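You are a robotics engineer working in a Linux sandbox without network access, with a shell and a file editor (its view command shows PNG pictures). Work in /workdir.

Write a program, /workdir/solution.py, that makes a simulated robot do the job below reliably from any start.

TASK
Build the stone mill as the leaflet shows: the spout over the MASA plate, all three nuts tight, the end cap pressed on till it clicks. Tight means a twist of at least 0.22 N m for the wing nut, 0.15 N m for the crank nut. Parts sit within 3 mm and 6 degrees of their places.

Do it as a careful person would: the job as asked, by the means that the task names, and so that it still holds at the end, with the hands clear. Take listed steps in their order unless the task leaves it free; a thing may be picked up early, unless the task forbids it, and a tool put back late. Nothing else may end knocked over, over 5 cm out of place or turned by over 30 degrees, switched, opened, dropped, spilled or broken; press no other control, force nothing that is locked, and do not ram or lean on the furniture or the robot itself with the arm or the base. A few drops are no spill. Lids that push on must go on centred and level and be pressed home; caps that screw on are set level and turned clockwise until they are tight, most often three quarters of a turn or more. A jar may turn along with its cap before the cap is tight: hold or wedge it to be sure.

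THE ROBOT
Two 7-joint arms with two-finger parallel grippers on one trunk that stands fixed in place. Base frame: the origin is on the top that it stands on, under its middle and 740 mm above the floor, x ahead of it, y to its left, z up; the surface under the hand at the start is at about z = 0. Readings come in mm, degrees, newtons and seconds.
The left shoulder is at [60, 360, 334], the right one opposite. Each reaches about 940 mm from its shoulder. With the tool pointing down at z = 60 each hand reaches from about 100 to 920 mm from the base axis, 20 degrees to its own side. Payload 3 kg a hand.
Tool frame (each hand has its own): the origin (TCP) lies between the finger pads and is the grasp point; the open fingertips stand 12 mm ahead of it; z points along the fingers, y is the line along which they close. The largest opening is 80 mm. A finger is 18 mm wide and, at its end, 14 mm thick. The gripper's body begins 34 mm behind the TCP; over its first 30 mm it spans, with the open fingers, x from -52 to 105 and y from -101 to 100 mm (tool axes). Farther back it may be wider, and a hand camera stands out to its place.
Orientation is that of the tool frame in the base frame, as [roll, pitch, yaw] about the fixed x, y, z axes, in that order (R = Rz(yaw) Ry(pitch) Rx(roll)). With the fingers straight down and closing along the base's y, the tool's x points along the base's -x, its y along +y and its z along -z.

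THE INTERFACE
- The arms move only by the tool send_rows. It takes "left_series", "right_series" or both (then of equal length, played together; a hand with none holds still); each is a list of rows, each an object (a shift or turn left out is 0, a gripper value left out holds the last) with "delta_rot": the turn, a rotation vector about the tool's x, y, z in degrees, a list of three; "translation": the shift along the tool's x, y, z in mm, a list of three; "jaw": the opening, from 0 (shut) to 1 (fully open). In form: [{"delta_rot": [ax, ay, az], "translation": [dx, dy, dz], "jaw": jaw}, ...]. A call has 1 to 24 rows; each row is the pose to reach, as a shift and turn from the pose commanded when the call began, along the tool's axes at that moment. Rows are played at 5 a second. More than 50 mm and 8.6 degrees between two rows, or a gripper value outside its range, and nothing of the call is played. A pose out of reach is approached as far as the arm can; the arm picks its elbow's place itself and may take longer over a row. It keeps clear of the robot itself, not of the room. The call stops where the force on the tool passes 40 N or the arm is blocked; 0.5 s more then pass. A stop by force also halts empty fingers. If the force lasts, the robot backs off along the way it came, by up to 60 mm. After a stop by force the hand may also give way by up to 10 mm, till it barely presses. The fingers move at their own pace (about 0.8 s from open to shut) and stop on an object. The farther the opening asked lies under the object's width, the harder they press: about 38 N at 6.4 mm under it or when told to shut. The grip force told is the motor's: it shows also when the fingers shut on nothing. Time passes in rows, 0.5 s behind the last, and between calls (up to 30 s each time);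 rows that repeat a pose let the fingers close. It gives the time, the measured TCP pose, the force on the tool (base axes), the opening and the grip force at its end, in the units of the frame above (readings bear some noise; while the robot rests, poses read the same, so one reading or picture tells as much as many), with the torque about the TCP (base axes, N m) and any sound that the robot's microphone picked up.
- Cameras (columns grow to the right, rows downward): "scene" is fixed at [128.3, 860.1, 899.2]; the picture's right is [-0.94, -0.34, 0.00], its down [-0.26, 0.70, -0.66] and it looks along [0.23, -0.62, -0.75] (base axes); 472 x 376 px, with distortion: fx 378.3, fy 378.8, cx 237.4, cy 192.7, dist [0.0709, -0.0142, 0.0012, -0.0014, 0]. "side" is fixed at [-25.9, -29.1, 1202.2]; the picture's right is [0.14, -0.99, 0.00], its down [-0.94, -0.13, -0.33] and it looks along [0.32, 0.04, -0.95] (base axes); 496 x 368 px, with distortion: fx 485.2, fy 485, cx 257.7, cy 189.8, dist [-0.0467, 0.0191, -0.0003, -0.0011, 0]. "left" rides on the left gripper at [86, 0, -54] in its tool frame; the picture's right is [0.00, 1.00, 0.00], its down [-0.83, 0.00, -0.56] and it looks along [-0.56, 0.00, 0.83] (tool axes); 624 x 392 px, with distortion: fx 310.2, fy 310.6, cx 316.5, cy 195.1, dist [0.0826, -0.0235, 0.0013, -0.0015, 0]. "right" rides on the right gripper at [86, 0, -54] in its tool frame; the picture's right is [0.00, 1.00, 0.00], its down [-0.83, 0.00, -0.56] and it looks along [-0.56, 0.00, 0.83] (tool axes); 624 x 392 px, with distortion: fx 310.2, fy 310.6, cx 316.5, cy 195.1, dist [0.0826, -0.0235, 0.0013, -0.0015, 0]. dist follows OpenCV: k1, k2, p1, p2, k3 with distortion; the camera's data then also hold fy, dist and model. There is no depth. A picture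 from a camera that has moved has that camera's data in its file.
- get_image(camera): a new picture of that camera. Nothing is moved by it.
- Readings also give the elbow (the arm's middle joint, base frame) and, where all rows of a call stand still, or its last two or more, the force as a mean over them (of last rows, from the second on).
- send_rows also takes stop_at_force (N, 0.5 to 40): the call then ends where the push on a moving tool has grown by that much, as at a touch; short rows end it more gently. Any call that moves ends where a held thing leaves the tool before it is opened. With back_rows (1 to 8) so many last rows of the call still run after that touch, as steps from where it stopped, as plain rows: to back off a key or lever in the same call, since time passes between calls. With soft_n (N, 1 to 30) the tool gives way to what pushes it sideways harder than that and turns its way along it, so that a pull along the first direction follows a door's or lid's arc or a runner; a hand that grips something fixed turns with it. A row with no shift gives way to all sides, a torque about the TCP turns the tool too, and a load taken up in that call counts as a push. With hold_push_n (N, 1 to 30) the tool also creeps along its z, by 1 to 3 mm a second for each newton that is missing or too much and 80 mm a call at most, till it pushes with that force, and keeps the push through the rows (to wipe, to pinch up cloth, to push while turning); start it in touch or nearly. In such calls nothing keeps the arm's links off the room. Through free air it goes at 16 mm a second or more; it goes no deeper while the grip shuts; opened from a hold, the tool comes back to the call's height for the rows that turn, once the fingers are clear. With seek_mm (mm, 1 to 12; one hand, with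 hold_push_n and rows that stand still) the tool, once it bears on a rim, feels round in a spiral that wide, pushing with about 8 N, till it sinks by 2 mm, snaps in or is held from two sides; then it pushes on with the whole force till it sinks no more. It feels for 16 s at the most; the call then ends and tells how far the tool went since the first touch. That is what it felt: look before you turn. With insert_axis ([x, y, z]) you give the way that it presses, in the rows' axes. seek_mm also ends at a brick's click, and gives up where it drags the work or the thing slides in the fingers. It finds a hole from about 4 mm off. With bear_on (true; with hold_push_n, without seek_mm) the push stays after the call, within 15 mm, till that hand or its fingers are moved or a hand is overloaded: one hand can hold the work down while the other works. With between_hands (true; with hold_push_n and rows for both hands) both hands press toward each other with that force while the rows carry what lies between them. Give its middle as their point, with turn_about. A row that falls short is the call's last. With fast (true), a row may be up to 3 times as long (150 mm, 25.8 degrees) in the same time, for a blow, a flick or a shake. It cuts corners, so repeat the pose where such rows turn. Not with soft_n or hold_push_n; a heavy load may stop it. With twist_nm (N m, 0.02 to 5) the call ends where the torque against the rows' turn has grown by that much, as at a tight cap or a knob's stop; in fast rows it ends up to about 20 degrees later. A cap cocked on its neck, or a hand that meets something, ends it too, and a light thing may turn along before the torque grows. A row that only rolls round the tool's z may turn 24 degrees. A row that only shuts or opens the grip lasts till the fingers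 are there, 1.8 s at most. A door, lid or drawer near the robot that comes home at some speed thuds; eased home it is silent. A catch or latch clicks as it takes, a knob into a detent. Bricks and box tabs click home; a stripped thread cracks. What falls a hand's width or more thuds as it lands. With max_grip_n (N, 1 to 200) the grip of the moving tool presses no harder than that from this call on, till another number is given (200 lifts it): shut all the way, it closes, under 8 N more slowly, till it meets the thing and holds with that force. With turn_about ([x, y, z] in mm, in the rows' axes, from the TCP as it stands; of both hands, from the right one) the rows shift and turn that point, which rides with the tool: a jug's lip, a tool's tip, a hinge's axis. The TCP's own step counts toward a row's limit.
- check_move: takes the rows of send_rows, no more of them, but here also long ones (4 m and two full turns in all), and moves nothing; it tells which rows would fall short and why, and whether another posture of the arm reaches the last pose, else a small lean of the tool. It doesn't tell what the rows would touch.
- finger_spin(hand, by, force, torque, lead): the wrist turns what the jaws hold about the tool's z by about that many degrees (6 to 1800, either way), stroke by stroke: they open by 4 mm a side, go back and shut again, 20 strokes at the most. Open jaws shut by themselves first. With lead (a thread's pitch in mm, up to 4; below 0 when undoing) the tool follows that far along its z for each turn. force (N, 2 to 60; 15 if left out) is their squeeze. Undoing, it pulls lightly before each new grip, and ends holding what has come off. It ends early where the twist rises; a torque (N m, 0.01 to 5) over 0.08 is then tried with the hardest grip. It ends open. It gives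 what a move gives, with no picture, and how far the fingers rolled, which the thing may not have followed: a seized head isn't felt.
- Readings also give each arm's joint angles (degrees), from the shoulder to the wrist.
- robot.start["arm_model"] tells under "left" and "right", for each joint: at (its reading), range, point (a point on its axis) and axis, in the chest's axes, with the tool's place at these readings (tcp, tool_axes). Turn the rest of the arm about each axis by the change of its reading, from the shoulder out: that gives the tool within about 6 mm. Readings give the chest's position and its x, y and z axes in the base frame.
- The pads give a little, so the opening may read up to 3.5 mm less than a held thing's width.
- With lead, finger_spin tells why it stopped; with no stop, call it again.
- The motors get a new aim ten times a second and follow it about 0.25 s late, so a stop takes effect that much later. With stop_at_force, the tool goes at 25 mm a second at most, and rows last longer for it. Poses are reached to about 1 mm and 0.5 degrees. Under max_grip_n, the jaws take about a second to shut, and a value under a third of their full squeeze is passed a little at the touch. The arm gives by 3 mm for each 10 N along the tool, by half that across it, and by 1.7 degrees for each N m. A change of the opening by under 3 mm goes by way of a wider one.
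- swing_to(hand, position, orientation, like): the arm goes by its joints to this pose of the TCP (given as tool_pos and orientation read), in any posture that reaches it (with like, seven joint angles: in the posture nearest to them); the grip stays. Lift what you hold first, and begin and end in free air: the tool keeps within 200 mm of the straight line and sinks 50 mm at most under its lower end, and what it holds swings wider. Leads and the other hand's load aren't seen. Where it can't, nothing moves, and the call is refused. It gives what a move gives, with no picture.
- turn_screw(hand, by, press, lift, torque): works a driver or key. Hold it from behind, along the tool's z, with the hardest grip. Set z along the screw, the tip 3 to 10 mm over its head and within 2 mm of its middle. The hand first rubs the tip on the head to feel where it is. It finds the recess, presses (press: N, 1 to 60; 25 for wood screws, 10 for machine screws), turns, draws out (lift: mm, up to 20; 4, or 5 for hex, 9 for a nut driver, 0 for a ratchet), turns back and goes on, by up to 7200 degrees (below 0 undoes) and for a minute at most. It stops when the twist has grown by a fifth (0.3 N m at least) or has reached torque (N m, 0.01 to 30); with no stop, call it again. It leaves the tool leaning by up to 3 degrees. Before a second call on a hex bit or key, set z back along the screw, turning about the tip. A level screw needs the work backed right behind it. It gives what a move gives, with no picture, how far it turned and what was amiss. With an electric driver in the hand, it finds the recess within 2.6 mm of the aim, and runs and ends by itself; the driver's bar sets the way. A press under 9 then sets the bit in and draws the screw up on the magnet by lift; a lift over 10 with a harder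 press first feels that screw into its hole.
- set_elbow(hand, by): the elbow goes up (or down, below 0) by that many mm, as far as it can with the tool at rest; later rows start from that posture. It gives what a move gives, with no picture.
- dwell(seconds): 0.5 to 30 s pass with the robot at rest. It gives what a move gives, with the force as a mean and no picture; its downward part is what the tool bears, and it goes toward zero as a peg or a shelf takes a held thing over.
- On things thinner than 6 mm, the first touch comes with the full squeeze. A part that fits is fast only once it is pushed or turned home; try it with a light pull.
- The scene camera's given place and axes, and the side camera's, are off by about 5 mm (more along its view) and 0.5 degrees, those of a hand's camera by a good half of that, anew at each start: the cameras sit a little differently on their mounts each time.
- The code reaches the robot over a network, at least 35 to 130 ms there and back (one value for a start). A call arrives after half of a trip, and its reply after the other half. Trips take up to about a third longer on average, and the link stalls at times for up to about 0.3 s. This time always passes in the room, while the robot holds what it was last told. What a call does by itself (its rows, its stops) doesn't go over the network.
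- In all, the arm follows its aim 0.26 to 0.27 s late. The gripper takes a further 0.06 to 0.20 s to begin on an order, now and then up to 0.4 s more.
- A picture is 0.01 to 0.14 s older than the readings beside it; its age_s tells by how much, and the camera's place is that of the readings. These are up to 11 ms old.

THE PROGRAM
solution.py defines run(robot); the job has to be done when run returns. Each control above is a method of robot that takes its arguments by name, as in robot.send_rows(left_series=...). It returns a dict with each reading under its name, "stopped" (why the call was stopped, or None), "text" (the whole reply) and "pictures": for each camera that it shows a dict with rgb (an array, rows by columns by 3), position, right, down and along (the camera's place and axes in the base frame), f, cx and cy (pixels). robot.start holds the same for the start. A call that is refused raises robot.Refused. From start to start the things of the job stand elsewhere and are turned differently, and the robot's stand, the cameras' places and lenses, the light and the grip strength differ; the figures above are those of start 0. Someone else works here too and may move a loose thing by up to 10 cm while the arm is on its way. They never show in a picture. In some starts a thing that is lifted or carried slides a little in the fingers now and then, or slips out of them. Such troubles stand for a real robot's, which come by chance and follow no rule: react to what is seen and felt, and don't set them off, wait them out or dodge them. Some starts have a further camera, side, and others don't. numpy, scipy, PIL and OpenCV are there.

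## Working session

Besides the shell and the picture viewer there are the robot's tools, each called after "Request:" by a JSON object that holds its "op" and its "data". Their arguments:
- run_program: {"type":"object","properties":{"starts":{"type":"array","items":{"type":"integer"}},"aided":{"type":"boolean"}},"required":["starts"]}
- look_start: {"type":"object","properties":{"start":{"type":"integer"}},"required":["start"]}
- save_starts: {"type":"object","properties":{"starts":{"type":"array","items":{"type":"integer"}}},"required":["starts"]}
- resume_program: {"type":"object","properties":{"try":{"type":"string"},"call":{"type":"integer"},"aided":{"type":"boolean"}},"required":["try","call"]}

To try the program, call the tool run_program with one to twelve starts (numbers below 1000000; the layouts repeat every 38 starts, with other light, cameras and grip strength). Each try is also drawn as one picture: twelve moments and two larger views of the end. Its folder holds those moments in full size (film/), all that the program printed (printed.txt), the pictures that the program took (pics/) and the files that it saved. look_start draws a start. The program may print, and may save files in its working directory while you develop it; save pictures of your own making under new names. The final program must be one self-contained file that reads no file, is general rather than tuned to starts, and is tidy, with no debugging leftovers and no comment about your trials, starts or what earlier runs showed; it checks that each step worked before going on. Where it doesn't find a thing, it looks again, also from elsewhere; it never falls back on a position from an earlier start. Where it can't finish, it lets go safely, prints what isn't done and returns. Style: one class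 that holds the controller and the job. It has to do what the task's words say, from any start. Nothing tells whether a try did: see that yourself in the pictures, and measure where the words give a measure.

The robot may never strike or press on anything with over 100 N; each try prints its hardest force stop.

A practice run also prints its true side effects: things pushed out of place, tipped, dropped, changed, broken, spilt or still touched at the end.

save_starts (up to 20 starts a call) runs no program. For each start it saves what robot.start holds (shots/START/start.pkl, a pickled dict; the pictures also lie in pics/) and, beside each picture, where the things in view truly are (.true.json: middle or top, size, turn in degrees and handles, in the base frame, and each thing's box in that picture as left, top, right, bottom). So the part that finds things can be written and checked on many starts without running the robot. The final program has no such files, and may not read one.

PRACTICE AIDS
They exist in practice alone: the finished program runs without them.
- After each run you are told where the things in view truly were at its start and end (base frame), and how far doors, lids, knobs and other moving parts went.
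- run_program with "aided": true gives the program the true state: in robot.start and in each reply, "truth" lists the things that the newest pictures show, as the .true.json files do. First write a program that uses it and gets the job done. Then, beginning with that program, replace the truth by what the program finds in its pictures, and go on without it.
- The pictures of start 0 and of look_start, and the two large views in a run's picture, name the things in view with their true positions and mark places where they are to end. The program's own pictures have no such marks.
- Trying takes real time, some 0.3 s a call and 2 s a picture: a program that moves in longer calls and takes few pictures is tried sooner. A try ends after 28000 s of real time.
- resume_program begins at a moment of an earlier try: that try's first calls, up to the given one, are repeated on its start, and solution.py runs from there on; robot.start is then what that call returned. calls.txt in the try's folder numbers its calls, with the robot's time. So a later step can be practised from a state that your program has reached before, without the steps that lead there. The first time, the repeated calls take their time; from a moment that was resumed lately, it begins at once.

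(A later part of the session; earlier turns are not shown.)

```bash
cd /workdir; cat src/q_work.py
```

```text
    # ------------------------------------------------------------ taking and putting

    def note(self, *what):
        pass

    def held_body(self, view):
        load = self.load[view.hand]
        return [(load.part.shape, view.tool @ load.pose)] if load else []

    def localise(self, view):
        """Corrects the view's and the tool's pose by where the base shows in the view."""
        screens = [body for body in self.bodies() if body[0] is not BASE] + self.held_body(view)
        base, support = fit_pose([view], BASE, self.base, (1.2, 1.2, 1, 0.12, 0.12, 0.12), screens, shift(*view.tool[:3, 3]), 1)
        self.note("drift", untwist(inv(self.base) @ base), support)
        if support > 0.25:
            view.camera, view.tool = self.base @ inv(base) @ view.camera, self.base @ inv(base) @ view.tool
            self.bias[view.hand] = inv(view.reading) @ view.tool

    def fit_held(self, view, pose, spread, searches):
        """The held part's pose in the tool's frame that suits the view best, and its support."""
        shape = self.load[view.hand].part.shape
        fitted, support = fit_pose([view], shape, view.tool @ pose, spread, pivot=view.tool, searches=searches)
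        return inv(view.tool) @ fitted, support

    def check_hold(self, view):
        """Follows the held part where it has slid in the fingers."""
        load = self.load[view.hand]
        pivot = load.part.kind.pivot
        near, support = self.fit_held(view, load.seen, SNUG, 1)
        far, far_support = self.fit_held(view, load.seen, (3, 0.5, 3, pivot / 3, pivot, pivot / 2.5), 2)
        self.note("slid", untwist(near @ inv(load.seen)), support, untwist(far @ inv(load.seen)), far_support, load.support)
        seen = far if far_support > 1.15 * support + 0.02 else near
        load.pose, load.seen = seen @ inv(load.seen) @ load.pose, seen

    def confirm(self, part, views, spread):
        before = part.pose
        score = self.refit(part, views, spread)
        self.note("confirm", untwist(inv(before) @ part.pose), score)
        if score < 0.1:
            raise Trouble(f"the {part.name} is not where it was")

    def pick(self, part, move):
        hand, grasp = move.hand, move.grasp
        self.set_jaws(hand, grasp.opening)
        self.travel(hand, move.pick_joints)
        rise, views = self.pick_rise(part), [self.look(hand)]
        self.confirm(part, views, ON_TABLE)
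        goal = part.pose @ grasp.pose
        self.glide(hand, (raised(goal, rise), 5), (raised(goal, 7), 5), stop_at_force=6)
        self.confirm(part, views + [self.look(hand)], NEAR_TABLE)
        self.glide(hand, (part.pose @ grasp.pose, 2), stop_at_force=5)
        self.set_jaws(hand, 0)
        if abs(self.opening(hand) - grasp.width) > 2.5 + grasp.width / 15:
            self.set_jaws(hand, grasp.opening)
            raise Trouble(f"the fingers missed the {part.name}")
        view = self.look(hand)
        self.confirm(part, [view], ON_TABLE)
        load = self.load[hand] = Record(part=part, pose=inv(view.tool) @ part.pose, grasp=grasp, opening=self.opening(hand))
        load.seen, load.support = self.fit_held(view, load.pose, SNUG, 0)
        self.note("grasp", untwist(load.pose @ grasp.pose), untwist(load.seen @ inv(load.pose)), self.opening(hand))
        self.glide(hand, (raised(self.commanded(hand), rise), 12))

    def holding(self, hand, pose):
        """The tool pose that puts the held part at this pose."""
        return pose @ inv(self.load[hand].pose)

    def carried(self, hand):
        return self.tool(hand) @ self.load[hand].pose

    def release(self, hand, rise):
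        load = self.load[hand]
        load.part.pose, self.load[hand] = self.carried(hand), None
        self.set_jaws(hand, load.grasp.opening)
        self.glide(hand, (raised(self.tool(hand), 15), 5), (raised(self.tool(hand), rise), 15))

    def put_down(self, part, move):
        hand = move.hand
        self.travel(hand, move.place_joints)
        self.check_hold(self.look(hand))
        self.glide(hand, *[(self.holding(hand, raised(move.pose, height)), pace) for height, pace in ((6, 5), (-3, 1))], stop_at_force=3)
        self.release(hand, self.pick_rise(Record(pose=move.pose, kind=part.kind)))
        part.pose = move.pose
        part.relays += 1
        self.confirm(part, [self.look(hand)], ON_TABLE)

    def sight_mate(self, view):
        """Fits the lean and turn of what the held part is to go on."""
        spindle, crank = self.parts["spindle"], self.parts["crank"]
        if crank.seated:
            mate, spread = crank, (0.5, 0.5, 0.3, 0.7, 0.7, 6)
        elif spindle.seated:
            mate, spread = spindle, (0.3, 0.3, 0.1, 1.2, 1.2, 4)
        else:
            return
        before = mate.pose
        mate.pose, support = fit_pose([view], mate.shape, mate.pose, spread, self.bodies([mate.name]) + self.held_body(view))
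        self.note("mate", untwist(inv(before) @ mate.pose), untwist(inv(self.base) @ mate.pose), support)

    def feel_in(self, hand, seat, way):
        """Lets the held part sink along its way. Where it comes to stand on a rim, it is rubbed round and set on anew."""
        sort = self.load[hand].part.kind
        loose = self.parts["spindle"].seated and not self.parts["bush"].seated and sort is not KINDS["bridge"]

        def tool_at(height, offset):
            x, y = (np.interp(height, way[:, 2], way[:, k]) + offset[k] for k in (0, 1))
            return self.holding(hand, shift(x, y, height) @ turn(z=offset[2]) @ shift(*-seat[:3, 3]) @ seat)

        middle, stalls, height = np.zeros(3), 0, self.carried(hand)[2, 3]
        for _ in range(60):
            rows = int(np.clip((height - seat[2, 3] + (not sort.short)) / (0.4 * sort.push) + 2, 5, 12 if sort.push < 4 else 20))
            offsets = np.zeros((rows, 3))
            if stalls and (stalls % 3 != 0 if loose else stalls % 4 == 0):
                offsets = np.tile(self.random.normal(size=3) * (1, 1, sort.slack) * min(0.4 + 0.12 * stalls, 2), (7, 1))
                self.glide(hand, (raised(self.commanded(hand), 3.5), 4), (tool_at(height + 3, middle + offsets[0]), 4))
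            elif stalls:
                offsets = spiral(min(0.8 + 0.7 * stalls, 3.5), sort.slack * min(stalls / 2, 2), self.random.uniform(0, 7))
            self.bear_down(hand, [tool_at(height, middle + offset) for offset in offsets], sort.push)
            pose, force = self.carried(hand), np.array(self.state[hand + "_force"][:2])
            sunk, height = height - pose[2, 3], pose[2, 3]
            self.note("felt", stalls, height - seat[2, 3], middle + offsets[-1], (pose - tool_at(height, np.zeros(3)) @ self.load[hand].pose)[:2, 3], self.state[hand + "_force"])
            if height < seat[2, 3] + 1.5:
                return
            if sunk > 1.8:
                middle, stalls = middle + offsets[-1], 0
            if sunk < 0.25 * sort.push * len(offsets) and (sunk < 1.8 or self.state[hand + "_force"][2] > sort.push / 2):
                stalls += 1
            if norm(force) > 2.5:
                middle[:2] += force / 6 + 0.4 * unit(force)
        raise Trouble(f"the {self.load[hand].part.name} would not go down")

    def seat(self, part, move):
        hand = move.hand
        self.travel(hand, move.place_joints)
        for _ in range(2):
            view = self.look(hand)
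            self.localise(view)
            self.check_hold(view)
            self.sight_mate(view)
            step = self.step_for(part)
            seat = min(step.poses, key=lambda pose: norm(untwist(inv(move.pose) @ pose)))
            self.glide(hand, (self.holding(hand, shift(*step.way[-1] + (0, 0, 5) - seat[:3, 3]) @ seat), 10))
        if step.free:
            self.glide(hand, (raised(self.commanded(hand), -step.free), 5), stop_at_force=5)
        self.feel_in(hand, seat, step.way)
        self.note("seated at", untwist(inv(self.base) @ self.carried(hand)))
        return step, seat

    def free_turn(self, hand):
        """How far the tool can turn back and ahead about its own axis."""
        angles = np.arange(-180, 181, 4.0)
        room = self.hand_gaps(np.array([self.tool(hand) @ turn(z=angle) for angle in angles]), 60) > 4
        low, high = self.arms[hand].limits[:, 6] - self.joints(hand)[6]
        blocked = angles[~room]
        return min(-low - 6, *(-blocked[blocked < 0] - 4), 180), min(high - 6, *(blocked[blocked > 0] - 4), 180)

    def screw_down(self, hand, part, pace=22.5, torque=0.3):
        """Turns the held nut down, stroke by stroke, until it is tight."""
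        load = self.load[hand]
        axis = shift(*(self.commanded(hand) @ load.pose)[:2, 3])
        height, turned = self.carried(hand)[2, 3], 0
        for _ in range(24):
            start, ahead = self.commanded(hand), max(self.free_turn(hand)[1], 1)
            count, before = int(np.ceil(ahead / pace)), self.tool(hand)
            stopped = self.bear_down(hand, [axis @ turn(z=-ahead * k / count) @ inv(axis) @ start for k in range(1, count + 1)], 3, twist_nm=torque)
            height += self.tool(hand)[2, 3] - before[2, 3]
            turned += (yaw_of(before) - yaw_of(self.tool(hand)) + 20) % 360 - 20
            self.note("stroke", ahead, turned, height, self.state[hand + "_moment"], self.state[hand + "_force"], self.opening(hand), stopped)
            if stopped:
                return height
            back = 180 if part.kind.period else self.free_turn(hand)[0]
            again = axis @ shift(z=height + load.grasp.pose[2, 3]) @ turn(z=yaw_of(self.commanded(hand) @ DOWN)) @ DOWN
            self.regrip(hand, inv(self.commanded(hand)) @ again, back, load)
        raise Trouble(f"the {part.name} would not get tight")

    def regrip(self, hand, centring, back, load):
        count, wide = int(np.ceil(back / 23.5)), (part_span(load.part.shape) + 12) / 80
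        steps = [np.eye(4), centring] + [centring @ turn(z=-back * k / count) for k in range(1, count + 1)]
        self.play(hand, steps + steps[-1:], [80 * wide] * len(steps) + [0])

    def finish(self, part, move, step, seat):
        hand = move.hand
        if part.sort in ("wing nut", "crank nut"):
            self.screw_down(hand, part)
        if part.sort == "end cap":
            self.glide(hand, (raised(self.tool(hand), -8), 1), stop_at_force=12)
        seat = self.carried(hand) if part.sort in ("wing nut", "crank nut") else seat @ shift(z=-step.short)
        self.release(hand, step.rise)
        part.pose, part.seated = seat, True
        view = self.look(hand)
        self.localise(view)
        pose, support = fit_pose([view], part.shape, part.pose, (1.5, 1.5, 1.5, 1, 1, 3), self.bodies([part.name]))
        self.note("lies at", untwist(inv(self.base) @ pose), support)
        part.pose = pose

    def fit_part(self, part):
        while True:
            move = self.plan_transfer(part, self.step_for(part))
            self.note("plan", part.name, move.hand, move.final, move.cost, untwist(move.grasp.pose @ DOWN))
            try:
                self.pick(part, move)
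            except Trouble as trouble:
                self.note("TROUBLE", trouble)
                self.find_again(part, move.hand)
                continue
            if move.final:
                break
            self.put_down(part, move)
        self.finish(part, move, *self.seat(part, move))

    def find_again(self, part, hand):
        self.glide(hand, (raised(self.tool(hand), 60), 12))
        place, part.pose, part.proven = apply(part.pose, part.shape.middle) * (1, 1, 0), None, False
        self.fixtures["unseen"] = (solid(lathe([(0, 170), (85, 170)])), shift(*place))
        views = self.look_from_above([hand], place, 300)
        del self.fixtures["unseen"]
        self.find_parts([part], views, place)
        if part.pose is None:
            raise Trouble(f"the {part.name} is nowhere to be seen")
        self.inspect(part)

    def hold_cost(self, part):
        starts = self.stations(part, [part.pose], part.kind.grasps, self.pick_rise(part))
        return (starts.costs + [grasp.cost for grasp in starts.grasps]).min()

    def make_room(self):
        """Moves aside those parts which the growing mill would put out of reach."""
        places, later = [part.pose for part in self.parts.values()], []
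        for part in self.parts.values():
            step = self.step_for(part)
            if norm(apply(part.pose, part.shape.middle)[:2] - self.base[:2, 3]) < 300 and part.sort != "trough":
                ends = self.seat_stations(part, step)
                cost = self.plan_direct(part, ends).cost - ends.costs.min() if part.sort == "spindle" else self.hold_cost(part)
                later.append((part, ends, cost))
            part.pose, part.seated = raised(step.poses[0], -step.short), True
        for part, place in zip(self.parts.values(), places):
            part.pose, part.seated = place, False
        for part, ends, cost in later:
            self.note("room", part.name, cost, self.hold_cost(part))
            if cost > max(self.hold_cost(part) + 2, 5):
                move = self.plan_relay(part, ends)
                if np.isfinite(move.cost):
                    self.pick(part, move)
                    self.put_down(part, move)
```

```bash
cd /workdir; cat src/m_motion.py
```

```text
# ---------------------------------------------------------------- the controller and the job

Trouble = RuntimeError


class MillBuilder:
    HANDS = ("left", "right")

    def __init__(self, robot):
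        self.robot = robot
        self.state = dict(robot.start)
        chest = shift(*self.state["chest position"])
        chest[:3, :3] = Rotation.from_matrix(np.array(self.state["chest axes"]).T).as_matrix()
        self.arms = {hand: make_arm(self.state["arm_model"][hand], chest) for hand in self.HANDS}
        self.stand = [(POLE, np.eye(4))] + [(PEDESTAL, shift(*arm.shoulder[:2])) for arm in self.arms.values()]
        self.mount = {hand: np.eye(4) for hand in self.HANDS}
        self.bias = {hand: np.eye(4) for hand in self.HANDS}
        self.aim = {hand: self.reading(hand) for hand in self.HANDS}
        self.load = {hand: None for hand in self.HANDS}
        self.random = np.random.default_rng(0)
        self.parts = {name: self.new_part(name) for name in ORDER}
        self.fixtures, self.clutter, self.wall, self.base = {}, None, 670.0, None

    # ------------------------------------------------------------ readings and single moves

    def call(self, control, **arguments):
        reply = getattr(self.robot, control)(**arguments)
        self.state.update(reply)
        return reply

    def tool(self, hand):
        """The tool's pose, as the hand's camera last bore it out."""
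        return self.reading(hand) @ self.bias[hand]

    def reading(self, hand):
        pose = shift(*self.state[hand + "_tool_pos"])
        pose[:3, :3] = Rotation.from_euler("xyz", self.state[hand + "_orientation"], degrees=True).as_matrix()
        return pose

    def joints(self, hand):
        return np.array(self.state[hand + "_joint angles"], float)

    def opening(self, hand):
        return float(self.state[hand + "_opening"])

    def other(self, hand):
        return self.HANDS[hand == "left"]

    def look(self, hand):
        view = make_view(self.robot.get_image(camera=hand)["pictures"][hand], self.opening(hand))
        view.hand, view.reading = hand, self.reading(hand)
        view.camera = view.told @ self.mount[hand]
        self.bias[hand] = inv(view.reading) @ view.tool
        return view

    def play(self, hand, steps, opening=None, **options):
        """Plays poses given from the commanded pose; returns why the robot stopped, if it did."""
        rows = [dict(translation=six[:3].tolist(), delta_rot=six[3:].tolist()) for six in map(untwist, steps)]
        if opening is not None:
            for row, jaw in zip(rows, np.broadcast_to(opening, len(rows))):
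                row["jaw"] = float(np.clip(jaw / 80, 0, 1))
        stopped = self.call("send_rows", **{hand + "_series": rows}, **options)["stopped"]
        self.expect(hand, None if stopped else self.aim[hand] @ steps[-1])
        return stopped

    def expect(self, hand, aim):
        """Keeps track of the commanded pose, which the arm reaches only to a millimetre or so."""
        held = aim is not None and norm(untwist(inv(aim) @ self.reading(hand))) < 5
        self.aim[hand] = aim if held else self.reading(hand)

    def follow(self, hand, poses, opening=None, **options):
        """Moves through tool poses, one to a row; returns why the robot stopped, if it did."""
        for first in range(0, len(poses), 24):
            some = np.array(poses[first:first + 24])
            stopped = self.play(hand, inv(self.aim[hand] @ self.bias[hand]) @ some, opening, **options)
            self.check_load(hand)
            if stopped:
                return stopped
            if norm(untwist(inv(self.tool(hand)) @ some[-1])) > 7:
                raise Trouble(f"the {hand} arm fell short of its aim")
        return None

    def commanded(self, hand):
        return self.aim[hand] @ self.bias[hand]

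    def glide(self, hand, *legs, **options):
        """Moves straight from pose to pose; each leg is a pose and the mm to go in a row."""
        poses = [self.commanded(hand)]
        for goal, pace in legs:
            start, way = poses[-1], untwist(inv(poses[-1]) @ goal)
            count = int(np.ceil(max(norm(way[:3]) / pace, norm(way[3:]) / 6, 1)))
            poses += [start @ twist(way * k / count) for k in range(1, count + 1)]
        return self.follow(hand, poses[1:], **options)

    def bear_down(self, hand, poses, push, **options):
        """Plays the level part of the poses while the tool sinks or bears down with a steady push."""
        start, poses = self.aim[hand], np.array(poses) @ inv(self.bias[hand])
        poses[:, 2, 3] = start[2, 3]
        stopped = self.play(hand, inv(start) @ poses, hold_push_n=push, insert_axis=(-start[2, :3]).tolist(), **options)
        self.expect(hand, None if stopped else raised(poses[-1], self.reading(hand)[2, 3] - start[2, 3]))
        self.check_load(hand)
        return stopped

    def check_load(self, hand):
        load = self.load[hand]
        if load and self.opening(hand) < max(load.opening - 6, load.opening / 3):
            load.part.pose, self.load[hand] = self.tool(hand) @ load.pose, None
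            raise Trouble(f"the {load.part.name} slipped out of the fingers")

    def set_jaws(self, hand, opening, **options):
        return self.play(hand, [np.eye(4)], opening, **options)

    # ------------------------------------------------------------ room to move

    def bodies(self, without=()):
        held = [load.part.name for load in self.load.values() if load]
        parts = [(part.shape, part.pose) for name, part in self.parts.items()
                 if part.pose is not None and name not in without and name not in held]
        return parts + list(self.fixtures.values())

    def gaps(self, middles, radii, bodies, floor=0.0):
        """The least gap between balls and the room, for each of n placings."""
        gap = np.minimum(body_distance(bodies, middles, radii + 40), self.wall - middles[..., 0])
        gap = np.minimum(gap, middles[..., 2] - floor)
        if self.clutter:
            cells = np.moveaxis(middles - self.clutter.corner, -1, 0) / self.clutter.cell
            gap = np.minimum(gap, ndimage.map_coordinates(self.clutter.distances, cells, order=1, cval=1e3))
        return np.minimum((gap - radii).min(-1), 40)

    def hand_gaps(self, poses, openings):
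        bodies = self.bodies() + self.stand
        return np.minimum(self.gaps(placed_balls(poses, HAND_BALLS), HAND_BALLS[:, 3], bodies),
                          self.gaps(placed_fingers(poses, openings), FINGER_BALLS[:, 3], bodies))

    def robot_balls(self, hand, joints):
        arm = self.arms[hand]
        middles = np.concatenate([link_balls(arm, joints), placed_balls(tool_poses(arm, joints), HAND_HULL)], 1)
        return middles, np.r_[arm.balls[:, 3], HAND_HULL[:, 3]], np.r_[arm.ball_link, [6] * len(HAND_HULL)]

    def arm_gaps(self, hand, joints, partner=True):
        """The least gap between the arm's links and the room, its own trunk and the other arm."""
        middles, radii, links = self.robot_balls(hand, joints)
        moving, far, trunk = (links > 1) & (links < 6), links > 3, links == 1
        gap = self.gaps(middles[:, moving], radii[moving], self.bodies() + self.stand)
        gap = np.minimum(gap, self.gaps(middles[:, trunk], radii[trunk], self.stand[:1]))
        gap = np.minimum(gap, ball_gaps(middles[:, far], radii[far], middles[:, trunk], radii[trunk]) + 12)
        gap = np.minimum(gap, (norm(middles[..., :2] - self.arms[self.other(hand)].shoulder[:2], axis=2) - radii).min(1) - KEEP_OFF)
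        if partner:
            others, other_radii, _ = self.robot_balls(self.other(hand), self.joints(self.other(hand))[None])
            gap = np.minimum(gap, ball_gaps(middles, radii, others, other_radii) - 10)
        return gap

    def travel_gaps(self, hand, joints):
        poses = tool_poses(self.arms[hand], joints)
        gap = np.minimum(self.arm_gaps(hand, joints), self.hand_gaps(poses, self.opening(hand)))
        load = self.load[hand]
        if load:
            balls = load.part.kind.balls
            middles = placed_balls(poses @ load.pose, balls)
            others, radii, _ = self.robot_balls(self.other(hand), self.joints(self.other(hand))[None])
            gap = np.minimum(gap, self.gaps(middles, balls[:, 3], self.bodies() + self.stand))
            gap = np.minimum(gap, ball_gaps(middles, balls[:, 3], others, radii))
        return gap

    def postures(self, hand, chains, partner=False):
        """The best joints for each chain of poses (n, k, 4, 4) that the arm can follow, and their costs."""
        arm, count = self.arms[hand], len(chains)
        seeds = posture_seeds(arm, chains[:, 0])
        owner = np.repeat(np.arange(count), seeds.shape[1])
        joints, reached = solve_joints(arm, chains[owner, 0], seeds.reshape(-1, 7), comfort=0.5)
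        owner, joints = owner[reached], joints[reached]
        first, cost = joints, np.zeros(len(owner))
        for k in range(chains.shape[1]):
            if not len(owner):
                break
            moved, reached = solve_joints(arm, chains[owner, k], joints, rounds=6 * (k > 0))
            gap = self.arm_gaps(hand, moved, partner)
            cost = np.maximum(cost, posture_cost(arm, moved) + (np.maximum(30 - gap, 0) / 20) ** 2)
            good = reached & (gap > 8) & (joint_room(arm, moved).min(1) > 3) & (np.abs(moved - joints).max(1) < 50)
            owner, joints, first, cost = owner[good], moved[good], first[good], cost[good]
        cost = cost + np.abs(first - self.joints(hand)).sum(1) / 2000 + np.maximum(-arm.side * chains[owner, 0, 1, 3] - 80, 0) / 100
        best, costs = np.zeros((count, 7)), np.full(count, np.inf)
        for k in np.argsort(-cost):
            best[owner[k]], costs[owner[k]] = first[k], cost[k]
        return best, costs

    def plan_path(self, hand, goal):
        """The shortest joint waypoints from here to the goal that keep clear of everything, or None."""
        arm, ends = self.arms[hand], np.array([self.joints(hand), goal])
        end_gaps, nodes, checked = self.travel_gaps(hand, ends), list(ends), {}

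        def free(way):
            needed = np.minimum((end_gaps - 2 + 0.8 * np.abs(way[:, None] - ends).max(2)).min(1), 28)
            return self.travel_gaps(hand, way) > needed

        def passable(i, j):
            if (i, j) not in checked:
                way = np.linspace(nodes[i], nodes[j], int(np.abs(nodes[j] - nodes[i]).max() / 2) + 2)
                checked[i, j] = checked[j, i] = all(free(way[k::4]).all() for k in (2, 0, 1, 3) if k < len(way))
            return checked[i, j]

        if passable(0, 1):
            return [goal]
        fresh, lifted = [], ends
        for height in (70, 150, 240):
            lifted = solve_joints(arm, raised(tool_poses(arm, ends), height), lifted, comfort=0.3)[0]
            fresh += list(lifted)
        bearings = -arm.side * np.degrees(np.arctan2(*(tool_poses(arm, ends)[:, :2, 3] - arm.shoulder[:2]).T[::-1]))
        fresh += [np.r_[bearing, READY, spin] for bearing in (*bearings, 0) for spin in ends[:, 6]]
        for _ in range(6):
            fresh = np.clip(fresh, arm.limits[0] + 4, arm.limits[1] - 4)
            nodes += list(fresh[free(fresh)])
            lengths = norm((np.array(nodes)[:, None] - nodes) * (1, 1, 1, 1, 0.6, 0.6, 0.3), axis=2) + 10
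            for _ in range(120):
                for pair in (pair for pair, good in checked.items() if not good):
                    lengths[pair] = 0
                way, before = [0], dijkstra(lengths, indices=1, return_predecessors=True)[1]
                while before[way[-1]] >= 0:
                    way.append(before[way[-1]])
                if len(way) == 1:
                    break
                if all(passable(i, j) for i, j in zip(way, way[1:])):
                    return [nodes[k] for k in way[1:]]
            fresh = np.array(nodes)[self.random.integers(len(nodes), size=30)] + self.random.normal(0, 18, (30, 7))
        return None

    def swing(self, hand, goal):
        """Goes straight to these joints, in legs so plain that the robot takes that very way; tells if it got there."""
        way = np.linspace(self.joints(hand), goal, int(np.abs(goal - self.joints(hand)).max() / 3) + 2)
        poses = tool_poses(self.arms[hand], way)
        places, at = poses[:, :3, 3], 0
        while at < len(way) - 1:
            end = at + 1
            for k in range(at + 2, len(way)):
                leg = places[at:k + 1]
                if (k - at > (12 if leg[:, 2].min() < 300 else 30) or leg[:, 2].min() < min(leg[0, 2], leg[-1, 2]) - 20
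                        or norm(leg - np.linspace(leg[0], leg[-1], len(leg)), axis=1).max() > 90):
                    break
                end = k
            angles = Rotation.from_matrix(poses[end, :3, :3]).as_euler("xyz", degrees=True)
            try:
                stopped = self.call("swing_to", hand=hand, position=places[end].tolist(), orientation=angles.tolist(),
                                    like=way[end].tolist())["stopped"]
                self.expect(hand, None if stopped else poses[end])
            except self.robot.Refused:
                end = min(end, at + 8)
                fine = tool_poses(self.arms[hand], np.linspace(way[at], way[end], 3 * (end - at) + 1))
                stopped = self.play(hand, inv(fine[0]) @ fine[1:])
            self.check_load(hand)
            if stopped:
                raise Trouble(f"the {hand} arm was stopped on its way: {stopped}")
            if norm(np.subtract(*link_balls(self.arms[hand], np.array([self.joints(hand), way[end]]))), axis=1).max() > 30:
                return False
            at = end
        return True

    def travel(self, hand, goal):
        """Takes the arm to these joints, first sending the other arm away unless it holds something."""
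        if not self.load[self.other(hand)]:
            self.park(self.other(hand))
        pose = tool_poses(self.arms[hand], goal)[0]
        for _ in range(5):
            path = self.plan_path(hand, goal)
            if path is None:
                break
            if all(self.swing(hand, joints) for joints in path) or norm(untwist(inv(self.reading(hand)) @ pose)) < 3:
                return
        raise Trouble(f"there is no free way for the {hand} arm")

    def parked(self, hand):
        return np.abs(self.joints(hand)[:6] - np.r_[-65, READY]).max() < 12

    def park(self, hand):
        """Folds the arm away to its own side."""
        goal = np.r_[-65, READY, np.clip(self.joints(hand)[6], -120, 30)]
        if not self.parked(hand):
            all(self.swing(hand, joints) for joints in self.plan_path(hand, goal) or ())

    def reach(self, hands, choices, costs):
        """Takes the best suited of the hands to the best of several tool poses; returns that hand, if any gets there."""
        choices, ways = np.array(choices), []
        for hand in hands:
            room = self.hand_gaps(choices, self.opening(hand))
            fits = np.flatnonzero(room > 10)
            if len(fits):
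                joints, effort = self.postures(hand, choices[fits, None])
                effort += costs[fits] + (40 - room[fits]) / 20 + np.abs(joints - self.joints(hand)).max(1) / 100
                effort += 0.7 * self.parked(hand) + np.maximum(-self.arms[hand].side * choices[fits, 1, 3], 0) / 150
                ways.append((effort.min(), hand, joints[effort.argmin()]))
        effort, hand, joints = min(ways, key=lambda way: way[0], default=(np.inf, None, None))
        if np.isinf(effort):
            return None
        self.travel(hand, joints)
        return hand
```

```bash
cd /workdir; cat src/f_kinds.py src/p_steps.py src/o_plan.py
```

```text
# ---------------------------------------------------------------- the kinds of parts and how to hold them

def pinch(point, azimuth, lean, width, cost=0.0, spare=16, roll=0.0, exact=True):
    """A grasp in a part's frame. The fingers close across the azimuth; a positive lean lifts the camera.

    A grasp that is not exact serves only to move the part about on the table.
    """
    pose = shift(*point) @ turn(z=azimuth) @ turn(x=roll) @ turn(y=lean) @ DOWN
    return Record(pose=pose, width=width, opening=min(width + spare, 80), cost=cost, exact=exact)


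def over(floor, lean):
    """The height of the tool when its leaning fingertips are just over a floor."""
    return floor + TIP * np.cos(np.radians(lean)) + 9 * abs(np.sin(np.radians(lean)))


def round_pinches(floor, width, leans, exact_leans, step=15, x=0, cost=0.0):
    return [pinch((x, 0, over(floor, lean)), azimuth, lean, width, cost + abs(lean) / 25, exact=lean in exact_leans)
            for azimuth, lean in product(range(0, 360, step), leans)]


def turned(grasp, angle):
    return Record(**{**vars(grasp), "pose": turn(z=angle) @ grasp.pose})


def filling(shape):
    """Balls that cover the shape, for keeping it clear of things while it is carried."""
    step = np.clip(norm(shape.high - shape.low) / 14, 5, 13)
    axes = [np.linspace(low + 2, high - 2, int((high - low) / step) + 2) for low, high in zip(shape.low, shape.high)]
    points = np.array(list(product(*axes)))
    points = points[distance(shape, points) < 0.45 * step]
    return np.c_[points, np.full(len(points), 0.4 * step)]


def kind(shape, colours, level, period, grasps, outline_period=None, rest=np.eye(4)):
    """level is the height at which it shows best; period is the turn that leaves it as it was, 0 if any does."""
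    return Record(shape=shape, colours=colours, level=level, period=period, grasps=grasps, rest=rest,
                  balls=filling(shape), outline_period=period if outline_period is None else outline_period)


SIDES = (0, 180)
LEANS = (0, 20, -20, 40, -40, 55)
KINDS = {
    "trough": kind(TROUGH, (GREY,), 12, 360, [
        turned(pinch((0, 78.1, over(5.5, lean)), side, lean, 3, abs(lean) / 20, 24), angle)
        for angle, side, lean in product(range(120, 421, 10), SIDES, (0, 20, -20))]),
    "runner stone": kind(RUNNER, (GREY, RED), 26, 90, round_pinches(29, 52, (42, 62), (42, 62), 5, cost=-1.5) + round_pinches(29, 52, (0, 20), ()), 0),
    "bed stone": kind(BED, (GREY,), 26, 90, [
        turned(pinch((0, 35.5, over(14.5, lean)), side, lean, 38, abs(lean) / 15, 14), angle)
        for angle, side, lean in product(range(0, 360, 90), SIDES, (0, 12, -12))], 0),
    "hopper": kind(HOPPER, (GREY,), 42, 0, [
        turned(pinch((0, 52.5, 48), side, lean, 3, abs(lean) / 20, 50, 39 if side else -39), angle)
        for angle, side, lean in product(range(0, 360, 15), SIDES, (0, 20, -20))]),
    "bridge": kind(BRIDGE, (RED,), 12, 180, [
        pinch((x, 0, over(1, lean)), side, lean, 26, abs(lean) / 30 + abs(x) / 40)
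        for x, side, lean in product((-55, -45, -35, 35, 45, 55), SIDES, (0, 15, -15, 30, -30))]),
    "spindle": kind(SPINDLE, (GREY,), 12, 90, [
        turned(pinch((np.sign(lean) * (over(1, 90 - abs(lean)) - 6), 0, z), 0, lean, 12, (z > 125) + abs(lean) / 60), angle)
        for angle, z, lean in product(range(0, 360, 90), (108, 143), (-90, -75, -60, -48, 68, 78, 90))],
        360, shift(-95, 0, 6) @ turn(y=90)),
    "crank": kind(CRANK, (RED,), 12, 360, [
        pinch((x, 0, over(floor, lean)), side, lean, width, abs(lean) / 25 + (x == 0) / 2)
        for (x, floor, width), side, lean in product(((-30, 1, 16), (0, 3, 24)), SIDES, LEANS)]
        + round_pinches(42, 7.6, LEANS, (), 30, -CRANK_ARM, 2)),
    "feed worm": kind(WORM, (GREY,), 42, 90, round_pinches(30, 25, (44, 56), (44, 56), 5, cost=-1.5) + round_pinches(24, 25, LEANS, ()), 0),
    "grip": kind(GRIP, (HANDLE,), 42, 0, round_pinches(28, 26, LEANS, (0, 20, -20))),
    "bush": kind(BUSH, (BRASS, GLARE), 12, 0, round_pinches(12.5, 28, LEANS, (0,))),
    "crank nut": kind(CRANK_NUT, (BRASS, GLARE), 12, 0, round_pinches(5, 26, LEANS, (0,))),
    "wing nut": kind(WING_NUT, (GREY,), 12, 180, round_pinches(3.5, 16, LEANS, (0,), 180) + [
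        turned(grasp, 90) for grasp in round_pinches(6, 36, LEANS, (), 180, cost=1)]),
    "end cap": kind(CAP, (GREY,), 12, 0, round_pinches(2, 19, LEANS, (0,))),
}

for name, sort in KINDS.items():
    sort.push = {"runner stone": 4, "feed worm": 4, "grip": 5, "bush": 4}.get(name, 3)
    sort.slack = {"trough": 1.2, "bed stone": 1.5, "runner stone": 10, "feed worm": 8, "crank": 8, "bridge": 0.5}.get(name, 0)
    sort.pivot = 5 if name in ("trough", "spindle", "crank", "bridge", "bed stone", "hopper") else 1
    sort.short = {"runner stone": 7, "feed worm": 6}.get(name, 0)


def spiral(radius, slack, phase):
    """Offsets (x, y, turn) that wind out to the radius and come back to the middle, while they rock by the slack."""
    count = int(np.clip(6 * radius + 2, 10, 22))
    shares = np.sqrt(np.arange(1, count + 1) / count)
    angles = phase + shares * min(count * 2.6 / radius, 2 * np.pi * radius / 0.9)
    out = np.c_[radius * shares * np.cos(angles), radius * shares * np.sin(angles), slack * np.sin(np.arange(1, count + 1) * 2 * np.pi / count)]
    return np.vstack([out, 0.4 * out[-1], np.zeros(3)])


def part_span(shape):
    return (shape.high - shape.low)[:2].max()


def like_poses(pose, sort):
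    """The poses in which a part of this kind looks and fits the same."""
    return [pose @ turn(z=angle) for angle in range(0, 360, sort.period or 30)]

    # ------------------------------------------------------------ where each part belongs

    def on_spindle(self, height):
        """The pose on the spindle's axis at this height; the spindle leans until the bush is in."""
        spindle = self.parts["spindle"]
        return (spindle.pose if spindle.seated else raised(self.base, SPINDLE_FOOT)) @ shift(z=height - SPINDLE_FOOT)

    def step_for(self, part):
        """The poses in which the part is let go, and the way down to them from where it first meets its mate.

        The way is a list of points that rise; short tells how far the part slides on by itself.
        """
        name, mill, top = part.sort, self.base, SPINDLE_FOOT + SPINDLE.high[2]
        runner, crank = self.parts["runner stone"], self.parts["crank"]
        short = {"runner stone": 7, "feed worm": 6}.get(name, 0)
        if name == "wing nut":
            taken = [other.pose[:3, 3] for other in self.parts.values() if other.sort == name and other.seated]
            posts = [mill @ shift(0, y, 160) for y in (POST_Y, -POST_Y)]
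            seat = next(post for post in posts if all(norm(post[:3, 3] - place) > 50 for place in taken))
            way = [seat @ shift(z=5.5)]
        elif name in ("grip", "end cap"):
            pin = crank.pose @ shift(-CRANK_ARM)
            seat, way = pin @ shift(z=9.7 if name == "grip" else 66), [pin @ shift(z=CRANK.high[2])]
        elif name in ("trough", "bed stone", "spindle"):
            height, entry = {"trough": (18, 34), "bed stone": (21.5, 42), "spindle": (SPINDLE_FOOT, 52)}[name]
            seat, way = raised(mill, height), [raised(mill, entry)]
        elif name == "hopper":
            seat = shift(*runner.pose[:2, 3], 79.5)
            way = [raised(seat, top - 79.5)]
        elif name == "bridge":
            seat, way = raised(mill, 140) @ turn(z=90), [raised(mill, 168), self.on_spindle(184), self.on_spindle(top)]
        elif name == "bush":
            seat, way = raised(mill, 140), [raised(mill, 154), self.on_spindle(160), self.on_spindle(top)]
        else:
            height = {"runner stone": 51.5, "feed worm": 61.5, "crank": SPINDLE_FOOT + 162, "crank nut": top - 5}[name]
            seat, way = self.on_spindle(height + short), [self.on_spindle(top)]
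        period = {"spindle": 5, "crank": 90, "wing nut": 15}.get(name, part.kind.period or 15)
        way = np.array([pose[:3, 3] for pose in [seat] + way])
        return Record(poses=[seat @ turn(z=angle) for angle in range(0, 360, period)], way=way, short=short,
                      free={"hopper": 95, "spindle": 16, "bed stone": 7}.get(name, 0),
                      rise=way[-1, 2] + 14 - seat[2, 3])

    # ------------------------------------------------------------ choosing a hand and a grasp

    def grasp_gaps(self, part, poses, tools, openings, rise):
        """The room that the hand has on its way up from each tool pose, with the part left at each pose."""
        seated = [other for other in self.parts.values() if other.seated and other is not part]
        near = [(other.shape, other.pose) for other in seated]
        loose = self.bodies([other.name for other in seated + [part]]) + self.stand
        itself, back = [(part.shape, np.eye(4))], inv(poses)
        gap = np.full(len(tools), 40.0)
        for height in np.linspace(0, rise, int(rise / 20) + 2):
            rows = np.flatnonzero(gap > 0)
            if not len(rows):
                break
            placed = raised(tools[rows], height)
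            local, fingers = back[rows] @ placed, placed_fingers(placed, openings[rows])
            snug = np.min([body_distance(near, fingers, 10), fingers[..., 2],
                           body_distance(itself, placed_fingers(local, openings[rows]), 10)], 0) - FINGER_BALLS[:, 3]
            gap[rows] = np.min([gap[rows], 100 * snug.min(1), self.gaps(fingers, FINGER_BALLS[:, 3], loose, -50),
                                self.gaps(placed_balls(placed, HAND_BALLS), HAND_BALLS[:, 3], near + loose),
                                (body_distance(itself, placed_balls(local, HAND_BALLS), 60) - HAND_BALLS[:, 3]).min(1) + 3], 0)
        return gap

    def stations(self, part, poses, grasps, rise):
        """How hard it is for each hand to come down on the part at each pose with each grasp, and its joints above."""
        poses, size = np.array(poses), (2, len(poses), len(grasps))
        tools = (poses[:, None] @ np.array([grasp.pose for grasp in grasps])).reshape(-1, 4, 4)
        _, first, same = np.unique(np.round(tools.reshape(-1, 16) * 100 + 0.123), True, True, axis=0)
        openings = np.array([grasp.opening for grasp in grasps])[first % len(grasps)]
        gap = self.grasp_gaps(part, poses[first // len(grasps)], tools[first], openings, rise)
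        roomy = np.flatnonzero(gap > 2)
        joints, costs = np.zeros((2, len(first), 7)), np.full((2, len(first)), np.inf)
        chains = np.stack([raised(tools[first[roomy]], height) for height in np.linspace(rise, 0, int(rise / 70) + 2)], 1)
        for k, hand in enumerate(self.HANDS if len(roomy) else ()):
            joints[k, roomy], costs[k, roomy] = self.postures(hand, chains)
        costs += (np.clip(14 - gap, 0, 20) / 7) ** 2
        return Record(poses=poses, grasps=grasps, costs=costs[:, same].reshape(size), joints=joints[:, same].reshape(*size, 7))

    @staticmethod
    def handiest(stations, count):
        """The same stations with only the grasps that suit them best."""
        costs = stations.costs.min((0, 1)) + [grasp.cost for grasp in stations.grasps]
        keep = [k for k in np.argsort(costs)[:count] if np.isfinite(costs[k])]
        return Record(poses=stations.poses, grasps=[stations.grasps[k] for k in keep],
                      costs=stations.costs[:, :, keep], joints=stations.joints[:, :, keep])

    @staticmethod
    def transfer_costs(starts, ends):
        """The cost of each transfer, by hand, pose at the start, pose at the end and grasp."""
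        swivel = np.abs(starts.joints[:, :, None] - ends.joints[:, None])[..., [2, 4]].sum(-1) / 150
        return starts.costs[:, :, None] + ends.costs[:, None] + swivel + [grasp.cost for grasp in starts.grasps]

    def best_transfer(self, starts, ends, costs, final):
        h, _, i, k = np.unravel_index(costs.argmin(), costs.shape)
        return Record(hand=self.HANDS[h], grasp=starts.grasps[k], pose=ends.poses[i], cost=costs.min(), final=final,
                      pick_joints=starts.joints[h, 0, k], place_joints=ends.joints[h, i, k])

    @staticmethod
    def pick_rise(part):
        return max(60.0, apply(part.pose, part.kind.balls[:, :3])[:, 2].max() + 15)

    def seat_stations(self, part, step):
        ends = self.handiest(self.stations(part, step.poses, [g for g in part.kind.grasps if g.exact], step.rise), 300)
        if not ends.grasps:
            raise Trouble(f"no hand can reach the seat of the {part.name}")
        return ends

    def plan_direct(self, part, ends):
        starts = self.stations(part, [part.pose], ends.grasps, self.pick_rise(part))
        return self.best_transfer(starts, ends, self.transfer_costs(starts, ends), True)

    def free_poses(self, part):
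        """Poses on the open table in which the part can be put down, in groups by place, the handiest first."""
        spots = table_grid((160, 600), (self.base[1, 3] - 500, self.base[1, 3] + 440), 25).reshape(-1, 3)
        yaws = range(0, part.kind.outline_period or part.kind.period or 1, 15 if part.kind.period == 90 else 30)
        poses = np.array([[shift(*spot) @ turn(z=yaw) @ part.kind.rest for yaw in yaws] for spot in spots])
        balls = part.kind.balls[::max(1, len(part.kind.balls) // 40)]
        bodies = self.bodies([part.name]) + self.stand + [(KEEP_FREE, self.base)]
        room = self.gaps(placed_balls(poses.reshape(-1, 4, 4), balls), balls[:, 3] + 20, bodies, -500).reshape(len(spots), -1)
        costs = np.hypot(spots[:, 0] - 400, (spots[:, 1] - part.pose[1, 3] / 2) / 2) / 150 - room.max(1) / 15
        chosen = []
        for k in np.argsort(costs):
            if room[k].max() > 0 and all(norm(spots[k] - spots[other]) > 90 for other in chosen):
                chosen.append(k)
        return [poses[k, room[k] > 0] for k in chosen[:10]]

    def plan_relay(self, part, ends):
        """The best transfer to a spot on the table from which the seat can be reached; its cost is that of both ways."""
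        starts = self.handiest(self.stations(part, [part.pose], part.kind.grasps, self.pick_rise(part)), 12)
        ends, best = self.handiest(ends, 16), Record(cost=np.inf)
        for tried, poses in enumerate(self.free_poses(part) if starts.grasps else ()):
            onward = self.transfer_costs(self.stations(part, poses, ends.grasps, self.pick_rise(part)), ends).min((0, 2, 3))
            for k in np.argsort(onward)[:3]:
                if onward[k] < best.cost:
                    spots = self.stations(part, like_poses(poses[k], part.kind), starts.grasps, 40)
                    relay = self.best_transfer(starts, spots, self.transfer_costs(starts, spots) + onward[k], False)
                    best = min(best, relay, key=lambda transfer: transfer.cost)
            if best.cost < starts.costs.min() + ends.costs.min() + 4 + tried:
                break
        return best

    def plan_transfer(self, part, step):
        """The best way to take the part to its seat, or else to a spot from which there is one."""
        ends = self.seat_stations(part, step)
        best = self.plan_direct(part, ends)
        if best.cost > ends.costs.min() + 6 + 6 * part.relays:
            relay = self.plan_relay(part, ends)
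            best = relay if relay.cost + 3 < best.cost else best
        if np.isinf(best.cost):
            raise Trouble(f"no hand can take hold of the {part.name}")
        return best
```

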